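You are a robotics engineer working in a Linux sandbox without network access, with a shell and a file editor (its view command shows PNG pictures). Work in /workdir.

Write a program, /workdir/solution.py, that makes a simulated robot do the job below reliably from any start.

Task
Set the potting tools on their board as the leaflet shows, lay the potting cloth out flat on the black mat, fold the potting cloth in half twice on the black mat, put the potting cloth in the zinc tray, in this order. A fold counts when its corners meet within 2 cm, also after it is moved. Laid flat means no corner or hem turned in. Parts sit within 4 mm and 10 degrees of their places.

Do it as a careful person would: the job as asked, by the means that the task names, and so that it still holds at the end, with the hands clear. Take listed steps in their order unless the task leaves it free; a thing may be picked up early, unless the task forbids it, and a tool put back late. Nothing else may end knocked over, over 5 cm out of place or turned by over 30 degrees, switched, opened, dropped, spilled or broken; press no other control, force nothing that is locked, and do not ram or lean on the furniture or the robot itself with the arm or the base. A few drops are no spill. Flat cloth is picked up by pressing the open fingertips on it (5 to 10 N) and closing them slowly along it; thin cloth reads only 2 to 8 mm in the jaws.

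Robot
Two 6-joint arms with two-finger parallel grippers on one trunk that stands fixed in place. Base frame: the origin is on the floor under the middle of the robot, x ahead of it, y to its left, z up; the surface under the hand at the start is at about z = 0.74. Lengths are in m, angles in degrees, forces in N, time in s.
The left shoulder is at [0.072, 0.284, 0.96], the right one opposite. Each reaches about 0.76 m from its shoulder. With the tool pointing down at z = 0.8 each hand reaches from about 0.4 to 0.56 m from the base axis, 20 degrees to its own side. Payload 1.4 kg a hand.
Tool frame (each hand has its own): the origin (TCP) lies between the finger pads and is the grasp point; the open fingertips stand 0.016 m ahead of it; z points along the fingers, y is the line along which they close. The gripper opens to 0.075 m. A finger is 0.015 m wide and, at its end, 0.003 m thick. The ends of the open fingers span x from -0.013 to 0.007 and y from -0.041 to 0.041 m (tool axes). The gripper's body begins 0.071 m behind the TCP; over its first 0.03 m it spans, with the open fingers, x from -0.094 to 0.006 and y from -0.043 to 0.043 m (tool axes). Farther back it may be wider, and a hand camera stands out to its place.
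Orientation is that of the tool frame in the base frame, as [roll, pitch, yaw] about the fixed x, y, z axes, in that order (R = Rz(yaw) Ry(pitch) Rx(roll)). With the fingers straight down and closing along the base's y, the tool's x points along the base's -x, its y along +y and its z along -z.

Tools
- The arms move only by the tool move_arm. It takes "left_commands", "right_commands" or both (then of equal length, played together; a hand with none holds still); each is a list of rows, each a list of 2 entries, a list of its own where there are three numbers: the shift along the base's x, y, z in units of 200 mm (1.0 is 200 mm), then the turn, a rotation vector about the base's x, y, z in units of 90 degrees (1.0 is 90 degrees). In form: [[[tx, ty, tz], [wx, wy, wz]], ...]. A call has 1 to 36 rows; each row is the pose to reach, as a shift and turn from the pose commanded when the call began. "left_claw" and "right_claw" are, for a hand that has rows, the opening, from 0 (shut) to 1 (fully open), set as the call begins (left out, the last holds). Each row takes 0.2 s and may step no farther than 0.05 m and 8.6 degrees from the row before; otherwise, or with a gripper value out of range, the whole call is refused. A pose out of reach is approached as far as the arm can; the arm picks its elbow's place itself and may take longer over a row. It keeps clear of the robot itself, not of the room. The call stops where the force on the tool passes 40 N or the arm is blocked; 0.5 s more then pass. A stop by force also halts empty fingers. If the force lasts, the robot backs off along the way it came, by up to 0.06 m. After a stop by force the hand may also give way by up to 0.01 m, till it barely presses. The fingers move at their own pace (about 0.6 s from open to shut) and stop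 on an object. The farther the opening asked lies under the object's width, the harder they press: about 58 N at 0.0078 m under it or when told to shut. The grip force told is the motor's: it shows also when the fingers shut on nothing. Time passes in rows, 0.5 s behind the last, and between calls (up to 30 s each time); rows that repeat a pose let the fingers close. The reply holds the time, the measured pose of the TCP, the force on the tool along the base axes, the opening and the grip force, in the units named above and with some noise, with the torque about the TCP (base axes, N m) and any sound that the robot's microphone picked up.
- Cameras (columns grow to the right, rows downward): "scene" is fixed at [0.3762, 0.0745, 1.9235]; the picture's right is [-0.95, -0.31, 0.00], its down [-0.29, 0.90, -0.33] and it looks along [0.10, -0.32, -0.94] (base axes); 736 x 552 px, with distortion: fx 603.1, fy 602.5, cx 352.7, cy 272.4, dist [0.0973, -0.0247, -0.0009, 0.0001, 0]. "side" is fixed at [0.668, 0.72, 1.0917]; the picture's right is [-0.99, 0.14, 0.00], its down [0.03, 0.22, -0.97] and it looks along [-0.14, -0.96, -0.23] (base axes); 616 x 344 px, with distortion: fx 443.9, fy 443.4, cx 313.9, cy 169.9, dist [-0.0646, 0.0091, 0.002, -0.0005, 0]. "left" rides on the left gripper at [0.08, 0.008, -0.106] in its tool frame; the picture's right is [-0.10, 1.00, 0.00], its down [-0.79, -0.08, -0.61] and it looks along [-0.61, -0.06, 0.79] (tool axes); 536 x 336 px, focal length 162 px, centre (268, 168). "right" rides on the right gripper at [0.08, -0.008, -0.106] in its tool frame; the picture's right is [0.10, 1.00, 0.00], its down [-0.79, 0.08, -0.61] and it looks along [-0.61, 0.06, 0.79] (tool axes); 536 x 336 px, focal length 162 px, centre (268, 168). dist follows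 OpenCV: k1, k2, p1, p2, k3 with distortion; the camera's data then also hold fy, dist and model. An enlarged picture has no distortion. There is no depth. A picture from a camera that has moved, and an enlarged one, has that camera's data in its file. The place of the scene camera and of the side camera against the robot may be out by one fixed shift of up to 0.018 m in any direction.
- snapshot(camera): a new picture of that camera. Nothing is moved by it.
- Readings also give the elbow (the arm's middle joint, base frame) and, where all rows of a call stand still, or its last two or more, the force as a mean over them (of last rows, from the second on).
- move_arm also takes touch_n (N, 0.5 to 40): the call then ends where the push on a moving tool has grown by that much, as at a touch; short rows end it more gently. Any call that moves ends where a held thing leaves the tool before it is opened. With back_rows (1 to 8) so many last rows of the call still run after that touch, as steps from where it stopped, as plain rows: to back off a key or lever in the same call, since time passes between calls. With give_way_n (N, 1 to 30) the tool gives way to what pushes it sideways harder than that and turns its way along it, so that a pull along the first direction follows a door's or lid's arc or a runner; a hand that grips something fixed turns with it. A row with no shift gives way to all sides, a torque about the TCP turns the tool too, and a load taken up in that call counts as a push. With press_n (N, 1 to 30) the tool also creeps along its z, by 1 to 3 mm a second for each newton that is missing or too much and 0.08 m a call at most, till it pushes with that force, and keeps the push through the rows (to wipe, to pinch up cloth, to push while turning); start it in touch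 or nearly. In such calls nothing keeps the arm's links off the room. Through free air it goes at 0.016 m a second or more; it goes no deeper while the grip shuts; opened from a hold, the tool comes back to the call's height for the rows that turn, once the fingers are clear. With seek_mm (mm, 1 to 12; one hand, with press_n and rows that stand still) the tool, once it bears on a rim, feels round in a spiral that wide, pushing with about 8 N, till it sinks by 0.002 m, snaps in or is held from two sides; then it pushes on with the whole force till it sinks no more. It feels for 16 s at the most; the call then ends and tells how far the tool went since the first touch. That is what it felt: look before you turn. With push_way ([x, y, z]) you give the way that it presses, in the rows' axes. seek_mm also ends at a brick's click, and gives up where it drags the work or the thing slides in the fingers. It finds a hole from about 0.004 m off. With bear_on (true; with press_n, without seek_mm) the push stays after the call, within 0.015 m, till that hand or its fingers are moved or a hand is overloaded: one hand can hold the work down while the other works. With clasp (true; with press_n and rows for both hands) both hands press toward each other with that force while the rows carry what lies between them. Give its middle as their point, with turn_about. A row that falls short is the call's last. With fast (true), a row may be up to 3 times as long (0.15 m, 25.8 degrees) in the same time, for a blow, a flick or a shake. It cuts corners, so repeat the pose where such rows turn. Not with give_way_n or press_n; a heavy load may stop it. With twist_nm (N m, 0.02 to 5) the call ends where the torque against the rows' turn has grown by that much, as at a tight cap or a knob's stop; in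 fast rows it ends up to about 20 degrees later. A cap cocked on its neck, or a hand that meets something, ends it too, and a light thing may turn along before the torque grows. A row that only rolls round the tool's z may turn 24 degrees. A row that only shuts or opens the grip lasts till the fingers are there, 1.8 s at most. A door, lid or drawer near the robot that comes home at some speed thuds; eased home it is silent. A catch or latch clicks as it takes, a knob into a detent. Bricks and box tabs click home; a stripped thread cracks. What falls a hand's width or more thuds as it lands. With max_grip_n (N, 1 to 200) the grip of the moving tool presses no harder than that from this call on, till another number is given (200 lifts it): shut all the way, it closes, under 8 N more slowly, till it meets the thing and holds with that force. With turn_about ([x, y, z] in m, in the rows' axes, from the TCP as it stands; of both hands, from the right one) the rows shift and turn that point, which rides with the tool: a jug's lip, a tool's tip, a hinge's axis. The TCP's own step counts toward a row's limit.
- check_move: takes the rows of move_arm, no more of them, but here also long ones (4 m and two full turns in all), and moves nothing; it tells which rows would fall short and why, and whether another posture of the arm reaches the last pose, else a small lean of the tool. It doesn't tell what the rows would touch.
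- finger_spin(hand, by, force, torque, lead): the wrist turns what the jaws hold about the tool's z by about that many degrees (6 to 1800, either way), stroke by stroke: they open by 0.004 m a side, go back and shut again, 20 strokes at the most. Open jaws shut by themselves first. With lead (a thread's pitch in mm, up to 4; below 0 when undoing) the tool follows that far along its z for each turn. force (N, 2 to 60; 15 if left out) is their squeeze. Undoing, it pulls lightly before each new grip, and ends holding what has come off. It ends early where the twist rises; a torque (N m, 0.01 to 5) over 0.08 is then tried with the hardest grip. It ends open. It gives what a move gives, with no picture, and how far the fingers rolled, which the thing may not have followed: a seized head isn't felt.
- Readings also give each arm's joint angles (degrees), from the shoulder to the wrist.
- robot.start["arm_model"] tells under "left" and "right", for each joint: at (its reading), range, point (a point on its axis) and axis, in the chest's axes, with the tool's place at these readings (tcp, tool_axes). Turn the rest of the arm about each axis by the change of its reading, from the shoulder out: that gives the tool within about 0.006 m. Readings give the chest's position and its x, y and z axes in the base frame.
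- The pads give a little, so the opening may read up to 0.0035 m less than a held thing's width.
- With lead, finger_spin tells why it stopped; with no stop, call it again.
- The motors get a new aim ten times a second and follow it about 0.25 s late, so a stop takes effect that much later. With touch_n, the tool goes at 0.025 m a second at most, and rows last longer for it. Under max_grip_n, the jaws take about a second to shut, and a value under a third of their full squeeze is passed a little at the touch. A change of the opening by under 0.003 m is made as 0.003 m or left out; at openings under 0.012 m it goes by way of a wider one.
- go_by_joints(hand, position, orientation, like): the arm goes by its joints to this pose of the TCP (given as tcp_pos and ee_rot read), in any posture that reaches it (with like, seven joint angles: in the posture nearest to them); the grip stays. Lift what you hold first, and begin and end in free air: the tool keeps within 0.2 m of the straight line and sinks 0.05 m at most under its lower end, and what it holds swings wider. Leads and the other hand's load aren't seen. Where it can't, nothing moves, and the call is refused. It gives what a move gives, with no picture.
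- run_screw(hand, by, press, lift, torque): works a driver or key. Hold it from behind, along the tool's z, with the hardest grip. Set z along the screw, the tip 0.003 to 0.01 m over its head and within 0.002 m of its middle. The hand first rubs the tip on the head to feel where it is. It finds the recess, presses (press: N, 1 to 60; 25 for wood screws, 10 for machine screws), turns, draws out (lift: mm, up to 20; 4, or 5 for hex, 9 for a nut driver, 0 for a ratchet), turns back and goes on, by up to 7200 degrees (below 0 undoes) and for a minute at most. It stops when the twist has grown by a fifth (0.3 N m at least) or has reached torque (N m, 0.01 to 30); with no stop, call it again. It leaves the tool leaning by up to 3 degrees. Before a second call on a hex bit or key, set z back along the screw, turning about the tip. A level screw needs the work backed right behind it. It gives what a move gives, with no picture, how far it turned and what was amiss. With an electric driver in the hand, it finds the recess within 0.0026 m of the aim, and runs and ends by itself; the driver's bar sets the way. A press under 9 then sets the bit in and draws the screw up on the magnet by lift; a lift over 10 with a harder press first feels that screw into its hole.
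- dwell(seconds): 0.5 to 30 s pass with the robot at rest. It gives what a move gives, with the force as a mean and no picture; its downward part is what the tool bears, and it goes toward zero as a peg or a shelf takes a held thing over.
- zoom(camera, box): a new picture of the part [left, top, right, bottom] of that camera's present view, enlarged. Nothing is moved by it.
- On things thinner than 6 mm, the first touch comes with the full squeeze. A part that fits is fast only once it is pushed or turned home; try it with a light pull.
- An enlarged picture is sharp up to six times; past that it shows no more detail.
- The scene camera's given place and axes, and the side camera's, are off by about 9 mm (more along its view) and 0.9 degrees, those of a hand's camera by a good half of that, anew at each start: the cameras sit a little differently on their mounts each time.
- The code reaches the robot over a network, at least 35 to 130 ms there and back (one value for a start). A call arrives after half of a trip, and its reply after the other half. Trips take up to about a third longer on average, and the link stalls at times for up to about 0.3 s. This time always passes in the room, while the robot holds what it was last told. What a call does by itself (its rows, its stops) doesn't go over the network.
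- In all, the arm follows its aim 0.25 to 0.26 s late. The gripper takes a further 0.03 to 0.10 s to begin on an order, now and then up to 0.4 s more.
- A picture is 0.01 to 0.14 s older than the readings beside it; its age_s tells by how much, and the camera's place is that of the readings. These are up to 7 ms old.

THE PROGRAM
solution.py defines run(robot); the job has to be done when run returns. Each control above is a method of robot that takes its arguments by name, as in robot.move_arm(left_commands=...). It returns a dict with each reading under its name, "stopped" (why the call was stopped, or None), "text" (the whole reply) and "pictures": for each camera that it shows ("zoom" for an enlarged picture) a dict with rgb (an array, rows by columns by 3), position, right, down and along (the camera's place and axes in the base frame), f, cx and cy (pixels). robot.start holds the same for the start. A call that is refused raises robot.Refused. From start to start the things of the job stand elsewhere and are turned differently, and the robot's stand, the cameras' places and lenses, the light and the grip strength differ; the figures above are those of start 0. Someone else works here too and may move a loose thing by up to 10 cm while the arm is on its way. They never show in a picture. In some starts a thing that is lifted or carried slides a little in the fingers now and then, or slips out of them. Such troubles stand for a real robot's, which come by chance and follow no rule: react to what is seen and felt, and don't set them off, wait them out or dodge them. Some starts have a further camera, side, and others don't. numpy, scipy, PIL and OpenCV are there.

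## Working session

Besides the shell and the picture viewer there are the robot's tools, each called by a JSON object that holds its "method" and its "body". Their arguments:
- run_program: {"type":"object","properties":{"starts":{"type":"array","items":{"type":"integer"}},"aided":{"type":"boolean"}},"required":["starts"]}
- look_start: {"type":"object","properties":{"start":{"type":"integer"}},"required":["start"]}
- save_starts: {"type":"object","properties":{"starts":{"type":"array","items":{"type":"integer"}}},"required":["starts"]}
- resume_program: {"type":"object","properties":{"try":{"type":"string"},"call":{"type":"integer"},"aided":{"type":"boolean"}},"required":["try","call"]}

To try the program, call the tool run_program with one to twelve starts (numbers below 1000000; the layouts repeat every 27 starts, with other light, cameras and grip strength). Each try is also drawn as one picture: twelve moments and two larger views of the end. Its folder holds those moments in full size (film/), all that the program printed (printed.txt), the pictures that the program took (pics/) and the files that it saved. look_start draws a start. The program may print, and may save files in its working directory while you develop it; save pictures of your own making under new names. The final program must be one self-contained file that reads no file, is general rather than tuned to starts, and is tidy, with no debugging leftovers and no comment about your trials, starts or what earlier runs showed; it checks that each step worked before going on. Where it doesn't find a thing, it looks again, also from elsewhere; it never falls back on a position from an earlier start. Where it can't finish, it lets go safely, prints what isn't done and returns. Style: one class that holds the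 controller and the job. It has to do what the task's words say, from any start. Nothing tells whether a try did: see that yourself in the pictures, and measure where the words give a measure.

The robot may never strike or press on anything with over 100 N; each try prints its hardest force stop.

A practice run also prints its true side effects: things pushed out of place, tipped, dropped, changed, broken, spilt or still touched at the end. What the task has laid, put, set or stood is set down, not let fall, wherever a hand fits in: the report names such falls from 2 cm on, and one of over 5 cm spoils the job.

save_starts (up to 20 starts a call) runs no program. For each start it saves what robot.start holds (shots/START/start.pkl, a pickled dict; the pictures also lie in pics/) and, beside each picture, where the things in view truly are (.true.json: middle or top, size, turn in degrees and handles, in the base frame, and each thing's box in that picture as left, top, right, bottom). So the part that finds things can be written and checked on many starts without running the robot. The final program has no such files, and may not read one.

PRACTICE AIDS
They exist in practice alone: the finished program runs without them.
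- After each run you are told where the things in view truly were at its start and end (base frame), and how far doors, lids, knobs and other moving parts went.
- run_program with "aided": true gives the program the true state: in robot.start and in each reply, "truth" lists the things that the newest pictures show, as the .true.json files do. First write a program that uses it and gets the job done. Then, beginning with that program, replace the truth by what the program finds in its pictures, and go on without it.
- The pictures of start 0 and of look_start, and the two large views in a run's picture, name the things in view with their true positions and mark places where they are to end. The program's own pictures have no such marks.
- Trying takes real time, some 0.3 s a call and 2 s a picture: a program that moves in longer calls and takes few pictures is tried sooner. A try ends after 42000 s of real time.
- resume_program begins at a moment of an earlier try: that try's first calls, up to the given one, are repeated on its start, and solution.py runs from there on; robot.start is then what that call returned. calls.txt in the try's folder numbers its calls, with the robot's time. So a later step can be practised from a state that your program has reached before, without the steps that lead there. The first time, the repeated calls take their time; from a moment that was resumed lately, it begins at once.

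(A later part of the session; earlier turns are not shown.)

```bash
cd /workdir && cat src/q_fold.py src/r_job.py && cat exp/slib.py && cat mk.sh
```

```text
    # ------------------------------------------------------------ folding

    def footprint_costs(self, ground, middles, u, half):
        """How unfit the mat is for a rectangle of cloth at these middles, with its first half size along u."""
        shape = box_grid((0, 0), half, 0.02)[:, :2] @ np.array([u, across(u)])
        return map_value(ground, ground.cost, np.asarray(middles)[..., None, :] + shape).mean(-1)

    def crease_grips(self, view, corners, sides, insets):
        """The ways for two hands to pinch a crease that runs from the middle of one of these sides to the opposite one."""
        halves, grips = (corners + np.roll(corners, -1, 0)) / 2, []
        for k in sides:
            u = unit(halves[k] - halves[k - 2])
            left, right = inset_point(view, halves[k], -u, insets[k]), inset_point(view, halves[k - 2], u, insets[k - 2])
            poses, cost = self.pinch_pair({"left": left, "right": right}, dict.fromkeys(HANDS, heading(across(u))), FOLD_GAP)
            grips.append(NS(u=u, middle=(left + right) / 2, reach=norm(left - right) / 2, poses=poses, cost=cost))
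        return [grip for grip in grips if grip.cost < 50]

    def fold_places(self, grips, run, sequel):
        """Where cloth that hangs from its crease may be laid after such a run, best first; sequel(way) rates the way that the crease comes to face."""
        ground, middles, places = self.ground_costs(), box_grid(self.mat[:2, 3], (0.14, 0.14), 0.014)[:, :2], []
        for grip, side in itertools.product(grips, (1, -1)):
            way, width = side * across(grip.u), grip.reach + HEM_INSET + 0.01
            cost = (grip.cost + sequel(way) + 8 * self.footprint_costs(ground, middles, grip.u, (width, HALF_SIDE / 2 + 0.015))
                    + 0.15 * self.footprint_costs(ground, middles - way * (run - 0.1), grip.u, (width, 0.02)) + np.linalg.norm(middles - grip.middle, axis=1))
            for h in HANDS:
                end = middles + SIDE[h] * grip.u * grip.reach + way * (HALF_SIDE / 2 - RIDGE)
                last, first = (np.linalg.norm(p - SHOULDER[h][:2], axis=1) for p in (end, end - way * (run - 0.02)))
                cost = cost + (8 * np.maximum(last - 0.5, 0) + 8 * np.maximum(first - 0.6, 0) + 8 * np.maximum(0.26 - np.minimum(last, first), 0)
                               + 15 * np.maximum(0.06 - map_value(ground, ground.room, end), 0))
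            places += [NS(cost=float(cost[k]), grip=grip, way=way, middle=middles[k]) for k in np.argsort(cost)[[0, 8, 30, 80]]]
        return sorted(places, key=lambda place: place.cost)

    def plan_folds(self, grips, route, sequel, closed=(0, 0)):
        """Ways to lift the cloth by its crease and lay it down along a route, with its closed edge the higher one; best first."""
        found, (backs, heights, tilts, slants) = [], np.array([(0, HALF_SIDE + 0.032, 0, 0), *route]).T
        for place in self.fold_places(grips, backs[1], sequel):
            grip = place.grip
            middles = np.c_[place.middle + np.outer(HALF_SIDE / 2 - RIDGE - backs, place.way), MAT_Z + heights]
            middles[0, :2] = grip.middle
            arms = grip.reach * np.c_[np.outer(np.cos(slants), grip.u), np.sin(slants) * np.sign(grip.u @ closed)]
            turns = [turn(tilt * lift_to(across(place.way), 0.0)) for tilt in tilts]
            place.plans, effort = self.plan_routes(grip.poses, {h: middles + SIDE[h] * arms for h in HANDS},
                                                   {h: [R @ grip.poses[h][:3, :3] for R in turns] for h in HANDS}, creased=True)
            place.parts = (grip.cost, place.cost, effort)  # DEV
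            place.cost += 0.2 * effort
            found += [place] if effort < 50 else []
            if len(found) == 6:
                break
        return sorted(found, key=lambda place: place.cost)

    def to_tray(self):
        return unit(self.tray[:2, 3] - self.mat[:2, 3])

    def first_folds(self, view):
        return self.plan_folds(self.crease_grips(view, squareness(view).corners, range(4), [HEM_INSET] * 4), FIRST_FOLD, lambda way: -0.2 * way @ self.to_tray())

    def second_folds(self, view, strip):
        return self.plan_folds(self.crease_grips(view, strip.corners, (0, 2), STRIP_INSETS), SECOND_FOLD,
                               lambda way: 0.5 * way[0] - 0.3 * unit(way + strip.facing) @ self.to_tray(), strip.facing)

    def strip_places(self, strip):
        """The strip's present place and the best place on the mat for its second fold, each with its cost."""
        ground, middles = self.ground_costs(), np.vstack([strip.middle, box_grid(self.mat[:2, 3], (0.14, 0.14), 0.014)[:, :2]])
        reach, places = np.max([np.linalg.norm(middles - SHOULDER[h][:2], axis=1) for h in HANDS], 0), []
        for swing in np.radians(np.roll(np.arange(-120, 121, 10), -12)):
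            facing = direction(heading(strip.facing) + swing)
            cost = (6 * self.footprint_costs(ground, middles, facing, (HALF_SIDE / 2 + 0.01, HALF_SIDE + 0.01)) + 0.25 * abs(swing)
                    + 2 * np.linalg.norm(middles - strip.middle, axis=1) - 0.3 * facing @ self.to_tray() + 1.5 * facing[0] ** 2
                    + 5 * np.maximum(reach - 0.46, 0))
            for k in [0] * (not places) + list(np.argsort(cost)[[0, 5, 15]]):
                span = ((HALF_SIDE - sum(STRIP_INSETS)) / 2 - 0.004 * bool(places)) * facing
                grip = min(self.pinch_pair({"left": middles[k] + s * span, "right": middles[k] - s * span}, dict.fromkeys(HANDS, heading(across(facing))), FOLD_GAP)[1] for s in (1, -1))
                places.append(NS(cost=cost[k] + grip, middle=middles[k], swing=swing, grip=grip))
        return places[0], min(places[1:], key=lambda place: place.cost)

    def steer_strip(self, strip, place):
        """Draws the strip by the corner, and in the way, that bring it nearest to a place."""
        ground, options, length = self.ground_costs(), [], across(strip.facing)
        for corner, angle, run in itertools.product(strip.corners, np.radians(range(0, 101, 20)), (0.025, 0.05, 0.09, 0.13)):
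            out, aside = (u * np.sign(u @ (corner - strip.middle)) for u in (length, strip.facing))
            point, by = corner - 0.028 * (out + aside), run * (math.cos(angle) * out + math.sin(angle) * aside)
            corners, swing = towed(strip.corners, point, by)
            lying = self.footprint_costs(ground, corners.mean(0), direction(heading(length) + swing), (HALF_SIDE, HALF_SIDE / 2))
            cramped = max(0.03 - map_value(ground, ground.room, point + by), 0) + 0.01 * map_value(ground, ground.cost, np.array([point, point + by])).sum()
            options.append((0.3 * abs(place.swing - swing) + norm(place.middle - corners.mean(0)) + 0.15 * lying + 3 * cramped + 0.1 * run, point, by, swing))
        return any(self.draw_cloth(*option[1:]) for option in sorted(options, key=lambda o: o[0])[:25])

    def arrange_strip(self, closed):
        """Turns and straightens the strip until both hands can take it across its middle; gives the view and the strip, or None."""
        for attempt in range(14):
            view = self.cloth_in_sight()
            strip = view and oblong(view, closed)
            if not strip or not 0.4 < view.share < 0.56:
                return None
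            closed, short, (here, best) = strip.facing, CLOTH_SIDE - strip.sides[[0, 2]], self.strip_places(strip)
            flaw = max(*short, *strip.ragged[[0, 2]], 0.7 * strip.skew)
            dev_strip(self, view, strip, flaw, here, best)  # DEV
            if attempt == 13 and flaw < 0.02:
                return view, strip
            if flaw < 0.035 and (here.grip > best.grip + 1.2 or here.cost > best.cost + 0.5 + 0.15 * attempt):
                self.steer_strip(strip, best)
            elif flaw > 0.008 + 0.0004 * attempt:
                k = 2 * int(short.argmax())
                ends = sorted(((k, k + 1), (k + 1, k)), key=lambda e: (strip.corners[e[0]] - strip.corners[e[1]]) @ (strip.middle - best.middle))
                any(self.draw_cloth(strip.corners[i] + 0.04 * unit(strip.middle - strip.corners[i]) + 0.01 * unit(strip.corners[3 - i] - strip.corners[i]),
                                    (0.015 + flaw) * unit(strip.corners[i] - strip.corners[other])) for i, other in ends)
            else:
                return view, strip
        return None

    def fold(self, view, places, thinnest):
        """Pinches the crease with both hands, lifts the cloth and lays it at the first passable place; gives that place, or None."""
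        for place in places:
            poses = place.grip.poses
            for hand, T in poses.items():
                if norm(self.where(hand) - shifted(T, 0.06 * UP)) > 0.1:
                    self.travel(hand, shifted(T, 0.06 * UP), FOLD_GAP, still=2)
            if self.passable({h: [T, *place.plans[h]] for h, T in poses.items()}):
                break
        else:
            return None
        dev_place(self, place)  # DEV
        shifts = {h: self.cloth_shift(h, view, apply(T, FINGERTIP)[:2]) for h, T in poses.items()}
        if any(shift is None for shift in shifts.values()):
            return None
        held = self.pinch({h: shifted(T, lift_to(shifts[h], 0.0)) for h, T in poses.items()}, FOLD_GAP, 0.012, 0.003)
        dev_ridge(self, view, place, shifts)  # DEV
        if not held or not all(thinnest < self.gap(h) < 0.009 for h in HANDS):
            self.let_go(HANDS, FOLD_GAP)
            return None
        held = not self.follow(place.plans, 0.03, free=False) and all(map(self.holds_cloth, HANDS))
        dev_laid(self)  # DEV
        self.release_crease(HANDS)
        return place if held else None

    def release_crease(self, hands):
        """Opens a little and draws the fingers back off the crease."""
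        if max(self.tip(h)[2] for h in hands) > MAT_Z + 0.03:
            return self.put_down()
        self.work_jaws(hands, 0.016)
        back = {h: shifted(self.where(h), 0.004 * UP - 0.035 * self.where(h)[:3, 2]) for h in hands}
        return self.follow({h: [T, shifted(T, 0.05 * UP)] for h, T in back.items()}, 0.02, still=0)

    def fold_once(self):
        """Lays the cloth out flat and folds it in half; gives the way that the crease faces, or None."""
        for _ in range(4):
            view = self.lay_flat()
            if view is None:
                break
            dev_stage(self, 'flat')  # DEV
            place = self.fold(view, self.first_folds(view), 0.001)
            if place:
                return place.way
        return None

    def fold_again(self, closed):
        """Folds the strip, whose crease faces this way, in half; gives the ways that both creases face, or None."""
        dev_stage(self, 'fold1', closed)  # DEV
        for _ in range(3):
            view, strip = self.arrange_strip(closed) or (None, None)
            if strip is None:
                break
            dev_stage(self, 'strip', strip.facing)  # DEV
            closed, place = strip.facing, self.fold(view, self.second_folds(view, strip), 0.00295)
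            if place:
                return closed, place.way
        return None

    # ------------------------------------------------------------ taking the folded cloth to the tray

    def aim_packet(self, creases):
        """Turns the folded cloth until its closed corner points at the tray; gives its view and outline, or None if it is not folded."""
        for attempt in range(5):
            view = self.cloth_in_sight()
            if view is None or not 0.19 < view.share < 0.32:
                return None
            packet = oblong(view, creases[1])
            packet.creases = across(packet.facing) * np.sign(across(packet.facing) @ creases[0]), packet.facing
            swing = wrap(heading(self.tray[:2, 3] - packet.middle) - heading(sum(packet.creases)))
            dev_packet(self, view, packet, swing)  # DEV
            if abs(swing) < 0.3 or attempt == 4:
                break
            swing = next((s for s in np.clip(swing, -1.4, 1.4) * np.array([1, 0.6, 0.3]) if self.draw_cloth(packet.middle, np.zeros(2), s, 0.06)), 0.0)
            creases = [direction(heading(way) + swing) for way in packet.creases]
        return view, packet

    def plan_tow(self, point, along, by):
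        """How one hand takes the folded cloth by its crease at a point and tows it, low, over the rim into the tray."""
        route = [*lift_to([point + 0.04 * unit(by), point + by - 0.03 * unit(by)], MAT_Z + TOW_HEIGHT), lift_to(point + by, TRAY_Z + 0.009)]
        best = NS(cost=math.inf)
        for hand in HANDS:
            poses, costs = self.pinch_options(hand, point, along, TOW_GAP, 0.0, height=MAT_Z + 0.007)
            for half in np.split(np.arange(len(poses)), 2):
                k = half[costs[half].argmin()]
                if costs[k] < min(best.cost, 50):
                    plans, cost = self.plan_routes({hand: poses[k]}, {hand: route}, creased=True)
                    if cost < 50 and costs[k] + 0.2 * cost < best.cost:
                        best = NS(cost=costs[k] + 0.2 * cost, hand=hand, pose=poses[k], plans=plans)
        return best

    def tow(self, view, packet, aside, wary):
        """Takes the folded cloth this far from its closed corner and tows it into the tray; tells whether it was held."""
        k = int((packet.corners[1] - packet.corners[0]) @ packet.creases[0] > 0)
        apex, along, back = packet.corners[k], packet.corners[1 - k] - packet.corners[k], packet.corners[3 - k] - packet.corners[k]
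        point = apex + unit(back) * max(norm(back) - HALF_SIDE + RIDGE - 0.008, 0.003) + aside * unit(along)
        by = self.tray[:2, 3] - packet.middle
        plan = self.plan_tow(point, heading(across(along)), by + 0.015 * unit(by))
        log('   tow', plan.cost, plan.cost < 50 and plan.hand, 'size', packet.sides)  # DEV
        if plan.cost >= 50:
            return False
        hand = plan.hand
        self.travel(hand, shifted(plan.pose, 0.06 * UP), TOW_GAP, still=2)
        shift = self.cloth_shift(hand, view, point)
        if shift is None and wary:
            return False
        T = plan.pose if shift is None else shifted(plan.pose, lift_to(shift / 2, 0.0))
        for goal, step in ((shifted(T, 0.035 * UP), 0.02), (T, 0.012)):
            self.follow({hand: [goal]}, step)
            self.settle(hand, goal, 0.002, 2)
        self.work_jaws([hand], 0, 2, max_grip_n=25)
        log('   tow grip', self.gap(hand))  # DEV
        if not self.holds_cloth(hand):
            self.let_go([hand], TOW_GAP)
            return False
        self.follow(plan.plans, 0.025, free=False)
        dev_laid(self)  # DEV
        self.release_crease([hand])
        return True

    def settle_in_tray(self):
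        """Slides the folded cloth off the tray's rim, square into its middle; gives the view of it once it lies inside, or None."""
        for attempt in range(4):
            self.park()
            self.track_furniture(self.picture("scene"))
            view = self.look_at_cloth("scene", self.tray[:2, 3], 0.3)
            if view is None:
                break
            margin = (TRAY_HALF - np.abs(apply(inverse(self.tray), lift_to(view.outline, TRAY_Z))[:, :2])).min()
            dev_tray(self, view, margin)  # DEV
            if margin > (0.026, 0.016, 0.008, 0.004)[attempt]:
                return view
            packet = oblong(view, self.tray[:2, 0])
            if attempt == 3 or norm(packet.middle - self.tray[:2, 3]) > 0.11:
                break
            swing = 0.8 * wrap(heading(self.tray[:, 0]) - heading(packet.facing))
            self.draw_cloth(packet.middle, self.tray[:2, 3] - packet.middle, swing, 0.06, TRAY_Z + 0.002)
        return None

    def stow_cloth(self, creases):
        """Brings the folded cloth, whose creases face these ways, into the tray; tells whether it lies there and is still folded."""
        dev_stage(self, 'fold2', creases)  # DEV
        for attempt, aside in enumerate((0.03, 0.03, 0.045, 0.06, 0.03)):
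            view, packet = self.aim_packet(creases) or (None, None)
            if packet is None:
                break
            creases, view = packet.creases, self.tow(view, packet, aside, attempt < 1) and self.settle_in_tray()
            if view:
                return 0.19 < view.share < 0.32
        return False

    # ------------------------------------------------------------ the job

    def take_bearings(self):
        """Finds mat, board and tray and measures the arms against them; tells whether it found them."""
        self.park()
        if not any(self.survey() for _ in range(3)):
            return False
        self.calibrate()
        self.review()
        return True

    def fill_board(self):
        self.clear_board()
        return self.set_tools()

    def put_cloth_away(self):
        """Lays the cloth out, folds it twice and puts it in the tray; it begins anew where a step has not worked."""
        self.clear_tray()
        dev_stage(self, 'items')  # DEV
        for _ in range(4):
            closed = self.fold_once()
            creases = None if closed is None else self.fold_again(closed)
            if creases is not None and self.stow_cloth(creases):
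                return True
        return False

    def perform(self):
        """Takes the steps in their order until one fails; gives those that are not done."""
        steps = {"finding mat, board and tray": self.take_bearings, "setting the tools on their board": self.fill_board,
                 "laying out and folding the cloth and putting it in the tray": self.put_cloth_away}
        undone = list(itertools.dropwhile(lambda name: steps[name](), steps))
        if self.homes and not self.return_furniture():
            undone.append("putting board and tray back in their places")
        self.park()
        return undone
def variant(first):
    done=[int(os.path.basename(os.path.dirname(f))[:3]) for f in glob.glob('/workdir/runs/*/film.png')];return max(done)+1-first
class Hold:
    def __init__(s,j,force=7,inset=.026,gap=FOLD_GAP,pics=False,pre=0):
        s.j=j;v=j.cloth_in_sight();st=oblong(v,j.stage[1])
        g=min(j.crease_grips(v,st.corners,(0,2),(HEM_INSET,0,inset,0)),key=lambda g:g.cost);s.g,s.poses,s.v,s.st=g,g.poses,v,st
        s.way=across(g.u)*-np.sign(across(g.u)[0]);s.o=g.middle
        C=true_corners(j);s.C0=C.copy();lead=[i for i in range(4) if (C[i,:2]-C[:,:2].mean(0))@s.way>0];trail=[i for i in range(4) if i not in lead]
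        s.order=sorted(trail,key=lambda i:-C[i,2]);s.order+=sorted(lead,key=lambda i:(i-s.order[0])%2);log('order',s.order,'mid',s.o,'cost',g.cost,'mat',j.mat[:2,3],'tray',j.tray[:2,3],list(j.gains))
        for h,T in s.poses.items(): j.travel(h,shifted(T,.06*UP),gap,still=2)
        shifts={h:j.cloth_shift(h,v,apply(T,FINGERTIP)[:2]) for h,T in s.poses.items()}
        s.at={h:shifted(T,lift_to(shifts[h],0.)) for h,T in s.poses.items()}
        s.closed='left' if g.u@st.facing>0 else 'right';s.open=OTHER[s.closed];log('open hand',s.open)
        g2=min(j.crease_grips(v,st.corners,(0,2),(HEM_INSET,0,.085,0)),key=lambda g:g.cost);op,cl=s.open,s.closed
        mid=shifted(g2.poses[op],lift_to(shifts[op]/2+shifts[cl]/2,0.))
        def shut(h,f):
            for grip in (6,25): j.work_jaws([h],0,max_grip_n=grip,**j.push([h],f))
        j.touch_down({cl:s.at[cl]},gap,7,.003);shut(cl,7)
        j.follow({op:[shifted(mid,.045*UP)]},still=0);j.work_jaws([op],.036);j.touch_down({op:mid},.036,5,.003);shut(op,5);s.rel('mid')
        j.work_jaws([op],.022);j.follow({op:[shifted(mid,.006*UP),shifted(s.at[op],.005*UP)]},.02);j.settle(op,shifted(s.at[op],.004*UP),.002,2)
        j.work_jaws([op],0,2,max_grip_n=25)
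        if pics: s.close_up('shut')
        s.rel('shut');log('   hems moved',np.round((true_corners(j)-s.C0)[s.order,:2]@s.way*1e3))
    def rel(s,tag):
        j,g=s.j,s.g
        j.robot.snapshot(camera='left');C=true_corners(j)+np.r_[offset(j),0];m=j.tip(s.open);out=SIDE[s.open]*g.u
        r=[[int((c-m)[:2]@s.way*1e3),int((c-m)[:2]@out*1e3),int((c[2]-.742)*1e3)] for c in C[s.order]]
        log('  ',tag,'s %d z %d/%d'%((m[:2]-s.o)@s.way*1e3,(m[2]-MAT_Z)*1e3,(j.tip(s.closed)[2]-MAT_Z)*1e3),[int(np.degrees(math.atan2(-j.where(h)[:2,2]@s.way,-j.where(h)[2,2]))) for h in (s.open,s.closed)],str(r).replace(', ',' '),'MAX %d'%max([0,*misfit(j).values()]),[round(j.gap(h)*1e3,1) for h in (s.open,s.closed)]);return np.array(r)
    def pic(s,tag):
        j=s.j;m=(j.tip('left')+j.tip('right'))/2;P=box_corners(np.r_[m[:2]-.03*s.way,MAT_Z+.07],.12);ims=[]
        for name in('scene','side'):
            if name in j.gains:
                c=camera_of(j.robot.snapshot(camera=name)['pictures'][name]) if name=='side' else j.scene
                r=j.picture(name,box_round(c,P,0)).rgb;ims.append(cv2.resize(r,(300,250),interpolation=cv2.INTER_AREA))
        ims.append(cv2.resize(j.picture(s.open,[128,0,408,230]).rgb,(300,250)));frame(np.hstack(ims),tag)
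    def close_up(s,tag):
        j=s.j;P=box_corners(j.tip(s.open),.05);ims=[]
        for name in('scene','side'):
            if name in j.gains:
                c=camera_of(j.robot.snapshot(camera=name)['pictures'][name]) if name=='side' else j.scene
                r=j.picture(name,box_round(c,P,0)).rgb;ims.append(cv2.resize(r,(360,300),interpolation=cv2.INTER_AREA))
        ims.append(cv2.resize(j.picture(s.open,[198,70,338,186]).rgb,(360,300)));frame(np.hstack(ims),tag)
    def pose(s,h,a,zo,zc,t,w=0):
        g=s.g;out=lift_to(SIDE[s.open]*g.u,0.);way=lift_to(s.way,0.)
        R=turn(math.radians(t)*np.cross(UP,way))@s.poses[h][:3,:3]
        p=np.r_[s.o+a*s.way,MAT_Z+zo]+out*(g.reach+w)
        if h!=s.open: p=p+(zc-zo)*UP-out*math.sqrt(4*g.reach**2-(zc-zo)**2)
        return tip_poses(R[None],p)[0]
    def raw(s,*route,step=.03,**kw):
        j=s.j;plans={h:[] for h in HANDS}
        for r in route:
            a,zo,zc,t,w=(*r,0)[:5]
            for h in HANDS:
                for d in sorted(range(-80,81,4),key=abs):
                    T=s.pose(h,a/1e3,zo/1e3,zc/1e3,t+d,w/1e3);sl,room=j.pose_quality(h,T[None],.01,skip=('table',OTHER[h]))
                    if sl[0]>.05 and room[0]>.008: break
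                else: return log('no pose',h,r)
                plans[h].append(T)
        ap=j.arms_apart({h:np.array(plans[h]) for h in HANDS}).min()
        if ap<.004: return log('crowded',ap,route)
        j.follow(plans,step,free=False,**kw);return True
#!/bin/bash
cd /workdir; cat src/[a-y]_*.py exp/devhead.py $(for n in "$@"; do echo exp/$n.py; done) > solution.py
```

```bash
cd /workdir && sed -n 225,248p src/p_cloth.py && cat src/e_cloth_vision.py
```

```text
        for hand in HANDS:
            efforts, places[hand] = self.reach_for(hand, spots)
            worth[hand] = spots.worth + liking - 0.15 * efforts
        span = places["left"][:, None] - places["right"]
        score = (worth["left"][:, None] + worth["right"] + hold_worth(spots)
                 + np.interp(span[..., 1] / (np.linalg.norm(span, axis=2) + 1e-9), [-0.5, -0.3, 1.0], [-50, -0.6, 0]))
        best, near = NS(score=-1.5, grips=None), np.linalg.norm(spots.points[:, None] - spots.points, axis=2) < 0.025
        for _ in range(25 * both):
            i, k = np.unravel_index(score.argmax(), score.shape)
            if score[i, k] < best.score:
                break
            pair = {"left": i, "right": k}
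            poses, cost = self.pinch_pair({h: places[h][pair[h]] for h in HANDS}, {h: heading(spots.along[pair[h]]) for h in HANDS}, PINCH_GAP, 0.2)
            rating = score[i, k] - 0.3 * crowding(self.arms_apart({h: poses[h][None] for h in HANDS}, PINCH_GAP))[0]
            if cost < 50 and rating > best.score:
                best = NS(score=rating, grips={h: grip(h, pair[h], poses[h]) for h in HANDS})
                best.text = 'score %.2f worth %.1f %.1f hold %.1f len %.3f dir %d cost %.1f fetch %s' % (score[i, k], spots.worth[i], spots.worth[k], hold_worth(spots)[i, k], norm(spots.points[i] - spots.points[k]), np.degrees(heading(span[i, k])), cost, [int(1e3 * norm(g.point - g.spot)) for g in best.grips.values()])  # DEV
            score[np.ix_(near[i], near[k])] = -math.inf
        if best.grips:
            log('   pair', best.text)  # DEV
            return best.grips
        hand = max(HANDS, key=lambda h: worth[h].max())
        k = worth[hand].argmax()
        poses, costs = self.pinch_options(hand, places[hand][k], heading(spots.along[k]), PINCH_GAP)


# ---------------------------------------------------------------- seeing the cloth

CLOTH_SIDE = 0.376
STRIPE_PERIOD, STRIPE_WIDTH = 0.0463, 0.003
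STRIPE_INSETS = np.arange(-0.006, 0.0101, 0.002)
PLAN_STEP, SPOT_STEP = 0.001, 0.006
PINCH_GAP, FOLD_GAP, STROKE_GAP, HEM_INSET = 0.045, 0.05, 0.02, 0.014
STRIP_INSETS = (HEM_INSET, 0.0, 0.026, 0.0)
FLAT_FLAW, STROKE_LAG, HEAP_SHARE = 0.007, 0.004, 0.22
# What a pinch is worth at so much from a corner. It leaves a lasting crease, which curls a corner that is too near.
CORNER_WORTH = ((0.03, 0.044, 0.052, 0.06, 0.11), (-2.0, 0.0, 1.0, 0.8, 0.0))
HALF_SIDE, RIDGE, EASY_REACH = CLOTH_SIDE / 2, 0.024, 0.52
TOW_GAP, TOW_HEIGHT = 0.036, 0.035
# How the fingertips lay down cloth that hangs from a crease: how far from their last place and how high they are, how far the fingers
# are tilted toward the trailing cloth, and how the crease slants. Four layers fan out as they hang; a long, slanted drag gathers them.
FIRST_FOLD = ((0.24, 0.202, 0, 0), (0.22, 0.182, 0, 0), (0.14, 0.152, 0, 0), (0.105, 0.131, 0, 0), (0.065, 0.096, 0, 0),
              (0.02, 0.037, 0.8, 0), (0.0, 0.0095, 0.8, 0))
SECOND_FOLD = ((0.325, 0.208, 0.95, 0.24), (0.32, 0.188, 0.95, 0.24), (0.12, 0.141, 0.95, 0.24), (0.07, 0.094, 0.95, 0.17),
               (0.02, 0.035, 0.73, 0), (0.0, 0.01, 0.73, 0))


def across(v):
    """The level vector a quarter turn to the left."""
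    v = np.asarray(v, float)
    return np.stack([-v[..., 1], v[..., 0]], -1)


def map_value(ground, layer, points):
    i = np.clip(np.round((np.asarray(points)[..., :2] - ground.origin) / 0.01).astype(int), 0, len(layer) - 1)
    return layer[i[..., 0], i[..., 1]]


def plan_points(middle, half):
    ticks = np.arange(-half, half, PLAN_STEP)
    return np.stack(np.meshgrid(middle[0] + ticks, middle[1] + ticks), -1)


def plan_sample(view, layer, points):
    return sample(layer, (np.asarray(points)[..., :2] - view.origin) / PLAN_STEP)


def cloth_view(origin, tones, unknown, near=None):
    """The cloth in a plan of colour tones: its mask, its outline (anticlockwise, every 2 mm) and its stripes."""
    smooth = cv2.GaussianBlur(tones, (0, 0), 1.0)
    warm = (smooth[..., 0] - smooth[..., 1] > 0.17) & (smooth[..., 0] > 0.035) & (smooth[..., 0] < 0.6) & (smooth[..., 2] > 3.45) & ~unknown
    warm = cv2.morphologyEx(warm.astype(np.uint8), cv2.MORPH_OPEN, np.ones((5, 5), np.uint8))
    contours = cv2.findContours(cv2.morphologyEx(warm, cv2.MORPH_CLOSE, np.ones((3, 3), np.uint8)), cv2.RETR_EXTERNAL,
                                cv2.CHAIN_APPROX_NONE)[0]
    contours = [c for c in contours if cv2.contourArea(c) > 0.002 / PLAN_STEP ** 2]
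    if not contours:
        return None
    contour = max(contours, key=lambda c: cv2.contourArea(c) if near is None
                  else cv2.pointPolygonTest(c, ((near - origin) / PLAN_STEP).tolist(), True))
    mask = cv2.fillPoly(np.zeros_like(warm), [contour], 1).astype(np.float32)
    line = ndimage.gaussian_filter1d(contour[:, 0].astype(float), 1.5, axis=0, mode="wrap")
    line = line if cv2.contourArea(contour, True) > 0 else line[::-1]
    run = np.r_[0, np.cumsum(np.linalg.norm(np.diff(line, axis=0, append=line[:1]), axis=1))]
    outline = np.stack([np.interp(np.arange(0, run[-1], 2.0), run[:-1], c, period=run[-1]) for c in line.T], 1)
    view = NS(origin=np.asarray(origin), mask=mask, red=smooth[..., 0].copy(), bright=smooth[..., 2].copy(),
              outline=origin + outline * PLAN_STEP, share=float(mask.sum()) * (PLAN_STEP / CLOTH_SIDE) ** 2,
              middle=origin + np.argwhere(mask).mean(0)[::-1] * PLAN_STEP,
              depth=cv2.distanceTransform(mask.astype(np.uint8), cv2.DIST_L2, 5) * PLAN_STEP,
              unknown=cv2.dilate(unknown.astype(np.float32), np.ones((9, 9), np.uint8)))
    view.corners = outline_corners(view)
    return view


def stripe_match(view, grid, along, inward, phases):
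    """How well the stripes in grids (n x along x inward) fit those by a hem, with the cross stripes at the best of these phases."""
    def stripes(ticks, firsts):
        return np.exp(-0.5 * (((ticks - firsts[:, None] + STRIPE_PERIOD / 2) % STRIPE_PERIOD - STRIPE_PERIOD / 2) / STRIPE_WIDTH) ** 2)

    models = (stripes(along, phases)[:, None, :, None] + stripes(inward, STRIPE_INSETS)[:, None]).reshape(-1, len(along) * len(inward)).T
    grid = grid.reshape(-1, len(models), 2)
    inside, red = plan_sample(view, view.depth, grid) > 0.002, np.minimum(plan_sample(view, view.red, grid), 0.25)
    count = inside.sum(1, keepdims=True) + 1e-9
    red = (red - (red * inside).sum(1, keepdims=True) / count) * inside
    spread = inside @ models ** 2 - (inside @ models) ** 2 / count
    scores = red @ models / np.sqrt((red ** 2).sum(1, keepdims=True) * np.maximum(spread, 0) + 1e-9)
    return scores.max(1) * (inside.mean(1) > 0.6)


def outline_corners(view):
    """The points of the outline that stick out, each rated as a corner of the cloth's own (0 to 1)."""
    P = view.outline
    ahead, behind = (np.roll(P, -s * 15, 0) - np.roll(P, -s * 2, 0) for s in (1, -1))
    opening = np.arctan2((across(ahead) * behind).sum(1), (ahead * behind).sum(1)) % (2 * math.pi)
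    chord = np.linalg.norm(np.roll(P, -10, 0) - np.roll(P, 10, 0), axis=1) + (opening > 2.5)
    corners, ticks = [], np.arange(0.003, 0.059, 0.002)
    for i in np.flatnonzero((chord == ndimage.minimum_filter1d(chord, 17, mode="wrap")) & (opening < 2.4)):
        lines, bend = [], 0.0
        for s in (1, -1):
            arc = P[(i + s * np.arange(3, 20)) % len(P)]
            _, spread, axes = np.linalg.svd(arc - arc.mean(0))
            lines.append((arc.mean(0), axes[0] * np.sign(axes[0] @ (arc[-1] - arc[0]))))
            bend = max(bend, spread[1] / math.sqrt(len(arc)))
        (a, u), (b, v) = lines
        angle = math.atan2(across(u) @ v, u @ v) % (2 * math.pi)
        tip = a + u * (across(v) @ (b - a)) / (across(v) @ u) if 0.5 < angle < 2.5 else P[i]
        blunt = float(np.linalg.norm(P - tip, axis=1).min())
        tip = tip if blunt < 0.008 else P[i]
        stripes = stripe_match(view, tip + ticks[:, None, None] * u + ticks[:, None] * v, ticks, ticks, STRIPE_INSETS)[0]
        own = (np.clip((stripes - 0.35) / 0.35, 0, 1) * np.clip(1.5 - abs(angle - math.pi / 2) / 0.4, 0, 1)
               * np.clip(1.6 - blunt / 0.006, 0, 1) * np.clip(1.6 - bend / 0.002, 0.2, 1))
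        if not plan_sample(view, view.unknown, P[None, i:i + 1])[0, 0]:
            pointed = np.clip((0.108 - norm(P[i - 30] - P[(i + 30) % len(P)])) / 0.024, 0, 1)
            corners.append(NS(tip=tip, own=float(own), pointed=float(pointed)))
    return corners


def edge_spots(view):
    """Places for a pinch, every 6 mm along the outline: how much the edge there looks like a hem, and how near a corner may be."""
    P = view.outline
    smooth = ndimage.uniform_filter1d(P, 15, axis=0, mode="wrap")[::3]
    chords = (np.roll(P, -13, 0) - np.roll(P, 13, 0))[::3]
    along = chords / np.linalg.norm(chords, axis=1, keepdims=True)
    ticks, phases, match = np.arange(-0.03, 0.031, 0.002), np.arange(0, STRIPE_PERIOD, 0.002), 0.0
    for depths in (np.arange(0.003, 0.036, 0.002), np.arange(0.003, 0.059, 0.002)):
        grid = smooth[:, None, None] + ticks[:, None, None] * along[:, None, None] + depths[:, None] * across(along)[:, None, None]
        match = match + stripe_match(view, grid, ticks, depths, phases) / 2
    hem = np.clip((match - 0.5) / 0.25, 0, 1) * np.clip((np.linalg.norm(chords, axis=1) - 0.046) / 0.004, 0, 1)
    points = smooth + across(along) * (HEM_INSET + 0.008 * (1.2 - hem))[:, None]
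    footing = plan_sample(view, view.depth, points[:, None] + np.array([-0.5, 0.5])[:, None] * PINCH_GAP * along[:, None]).min(1)
    seen = plan_sample(view, view.unknown, smooth[None])[0] == 0
    by_corners = np.array([max(c.own, 0.5 * c.pointed) * np.interp(np.linalg.norm(points - c.tip, axis=1), *CORNER_WORTH) for c in view.corners] + [0 * hem])
    worth = hem + by_corners.max(0) + by_corners.min(0) - 100 * np.maximum(0.009 - footing, 0) - 3 * ~seen
    return NS(edge=smooth, points=points, along=along, hem=hem * seen, worth=worth)


def hold_worth(spots):
    """For each two spots, what it is worth to hold both. Most if they lie on opposite hems, and a third hem runs close by between them."""
    first, count, span = np.arange(len(spots.hem))[:, None], len(spots.hem), spots.points - spots.points[:, None]
    length, steps, flaws = np.linalg.norm(span, axis=2) + 1e-9, (first.T - first) % count, np.cumsum(np.tile(1 - spots.hem, 2))
    facing = spots.hem[:, None] * np.interp((across(spots.along)[:, None] * span).sum(2) / length, [-0.2, 0.0, 0.7, 0.93, 0.985], [0, 0.3, 0.4, 0.7, 1])
    run = SPOT_STEP * steps
    close_by = np.interp(SPOT_STEP * (flaws[first + steps] - flaws[first]), [0.1, 0.3], [1, 0]) * np.interp(run - length, [0.12, 0.26], [1, 0])
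    full_width = np.interp(length, [0.28, 0.3, 0.325, 0.37, 0.41], [-0.25, 0.1, 1, 1, 0])
    return (1.5 * facing * facing.T * full_width * (1 + np.maximum(close_by, close_by.T))
            + np.interp(length, [0.1, 0.11, 0.17, 0.3, 0.38, 0.43], [-50, -0.3, 0.3, 0.75, 0.75, -0.5]))


def hem_corners(view):
    """Where the lines along the four sides of a roughly oblong outline meet, anticlockwise."""
    P = view.outline
    corners = cv2.boxPoints(cv2.minAreaRect((P * 1000).astype(np.float32))) / 1000.0
    corners = corners[np.argsort([heading(c - view.middle) for c in corners])]
    for scale in (0.02, 0.012, 0.007, 0.004, 0.003):
        lines = []
        for a, b in zip(corners, np.roll(corners, -1, 0)):
            u = unit(b - a)
            along, inward = (P - a) @ u, (P - a) @ across(u)
            weight = (np.abs(along - norm(b - a) / 2) < norm(b - a) / 2 - 0.008) / (1 + (inward / scale) ** 2) + 1e-9
            slope, offset = np.polyfit(along, inward, 1, w=weight)
            lines.append((a + offset * across(u), u + slope * across(u)))
        corners = np.array([a + u * (across(v) @ (b - a)) / (across(v) @ u) for (a, u), (b, v) in zip(lines[-1:] + lines, lines)])
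    return corners


def squareness(view):
    """The corners of an outspread cloth, how much is missing at each, and how much each side and diagonal is short."""
    corners = hem_corners(view)
    for corner in view.corners:
        k = np.linalg.norm(corners - corner.tip, axis=1).argmin()
        if corner.own > 0.5 and norm(corners[k] - corner.tip) < 0.02:
            corners[k] = corner.tip
    sides = np.roll(corners, -1, 0) - corners
    tree = cKDTree(view.outline)
    marks = corners[:, None] + np.linspace(0.1, 0.9, 25)[:, None] * sides[:, None]
    notches = (tree.query(marks)[0] * (plan_sample(view, view.mask, marks) < 0.5)).max(1)
    found = NS(corners=corners, middle=corners.mean(0), missing=tree.query(corners)[0], notches=notches,
               short=CLOTH_SIDE - np.linalg.norm(sides, axis=1),
               slack=CLOTH_SIDE * math.sqrt(2) - np.linalg.norm(np.roll(corners, 2, 0) - corners, axis=1))
    found.flaw = max(found.missing.max(), notches.max(), np.abs(found.short).max(), 0.7 * found.slack.max(), 0.25 * (0.995 - view.share))
    return found


def rolled_side(view, state, trailing):
    """The side of an outspread cloth whose hem is rolled under, or None. The side that trailed as it was laid is the least likely one."""
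    spots, hems, plain = edge_spots(view), np.zeros(4), np.zeros(4)
    for k, (a, b) in enumerate(zip(state.corners, np.roll(state.corners, -1, 0))):
        hems[k] = spots.hem[cKDTree(spots.edge).query(a + np.outer(np.linspace(0.1, 0.9, 25), b - a))[1]].mean()
        plain[k] = hems[k] + sum(c.own for c in view.corners if min(norm(c.tip - a), norm(c.tip - b)) < 0.02) / 4 - across(unit(b - a)) @ trailing / 2
    k = int(state.short.argmax())
    k = min((k - 1) % 4, (k + 1) % 4, key=lambda side: plain[side])
    return k if state.short.max() > (0.012 if hems[k] < 0.8 else 0.027) else None


def inset_point(view, point, inward, inset):
    """The place this far inside the cloth's edge, on the line through a point near that edge."""
    line = point + np.outer(np.arange(-0.03, 0.03, 0.0005), inward)
    return line[(plan_sample(view, view.mask, line[None])[0] > 0.5).argmax()] + inset * inward


def oblong(view, closed):
    """The folded cloth's corners, anticlockwise from the edge that about faces a direction; its sides; and how far it is from a rectangle."""
    corners = hem_corners(view)
    corners = np.roll(corners, -int(np.argmax([across(unit(a - b)) @ closed for a, b in zip(corners, np.roll(corners, -1, 0))])), 0)
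    sides = np.roll(corners, -1, 0) - corners
    marks = corners[:, None] + np.linspace(0.08, 0.92, 25)[:, None] * sides[:, None]
    skew = abs(norm(corners[0] - corners[2]) - norm(corners[1] - corners[3]))
    return NS(corners=corners, middle=corners.mean(0), sides=np.linalg.norm(sides, axis=1), facing=across(unit(sides[2] - sides[0])),
              ragged=cKDTree(view.outline).query(marks)[0].max(1), skew=skew)


def towed(corners, point, by):
    """Where a flat thing with these corners goes when it is drawn at a point, and how far it turns."""
    swing, spread = 0.0, 0.28 * ((corners - corners.mean(0)) ** 2).sum(1).mean()
    for _ in range(5):
        arm = point - corners.mean(0)
        step = across(arm) @ by / 5 / (spread + arm @ arm)
        corners, point, swing = point + by / 5 + (corners - point) @ turn(step * UP)[:2, :2].T, point + by / 5, swing + step
    return corners, swing
```

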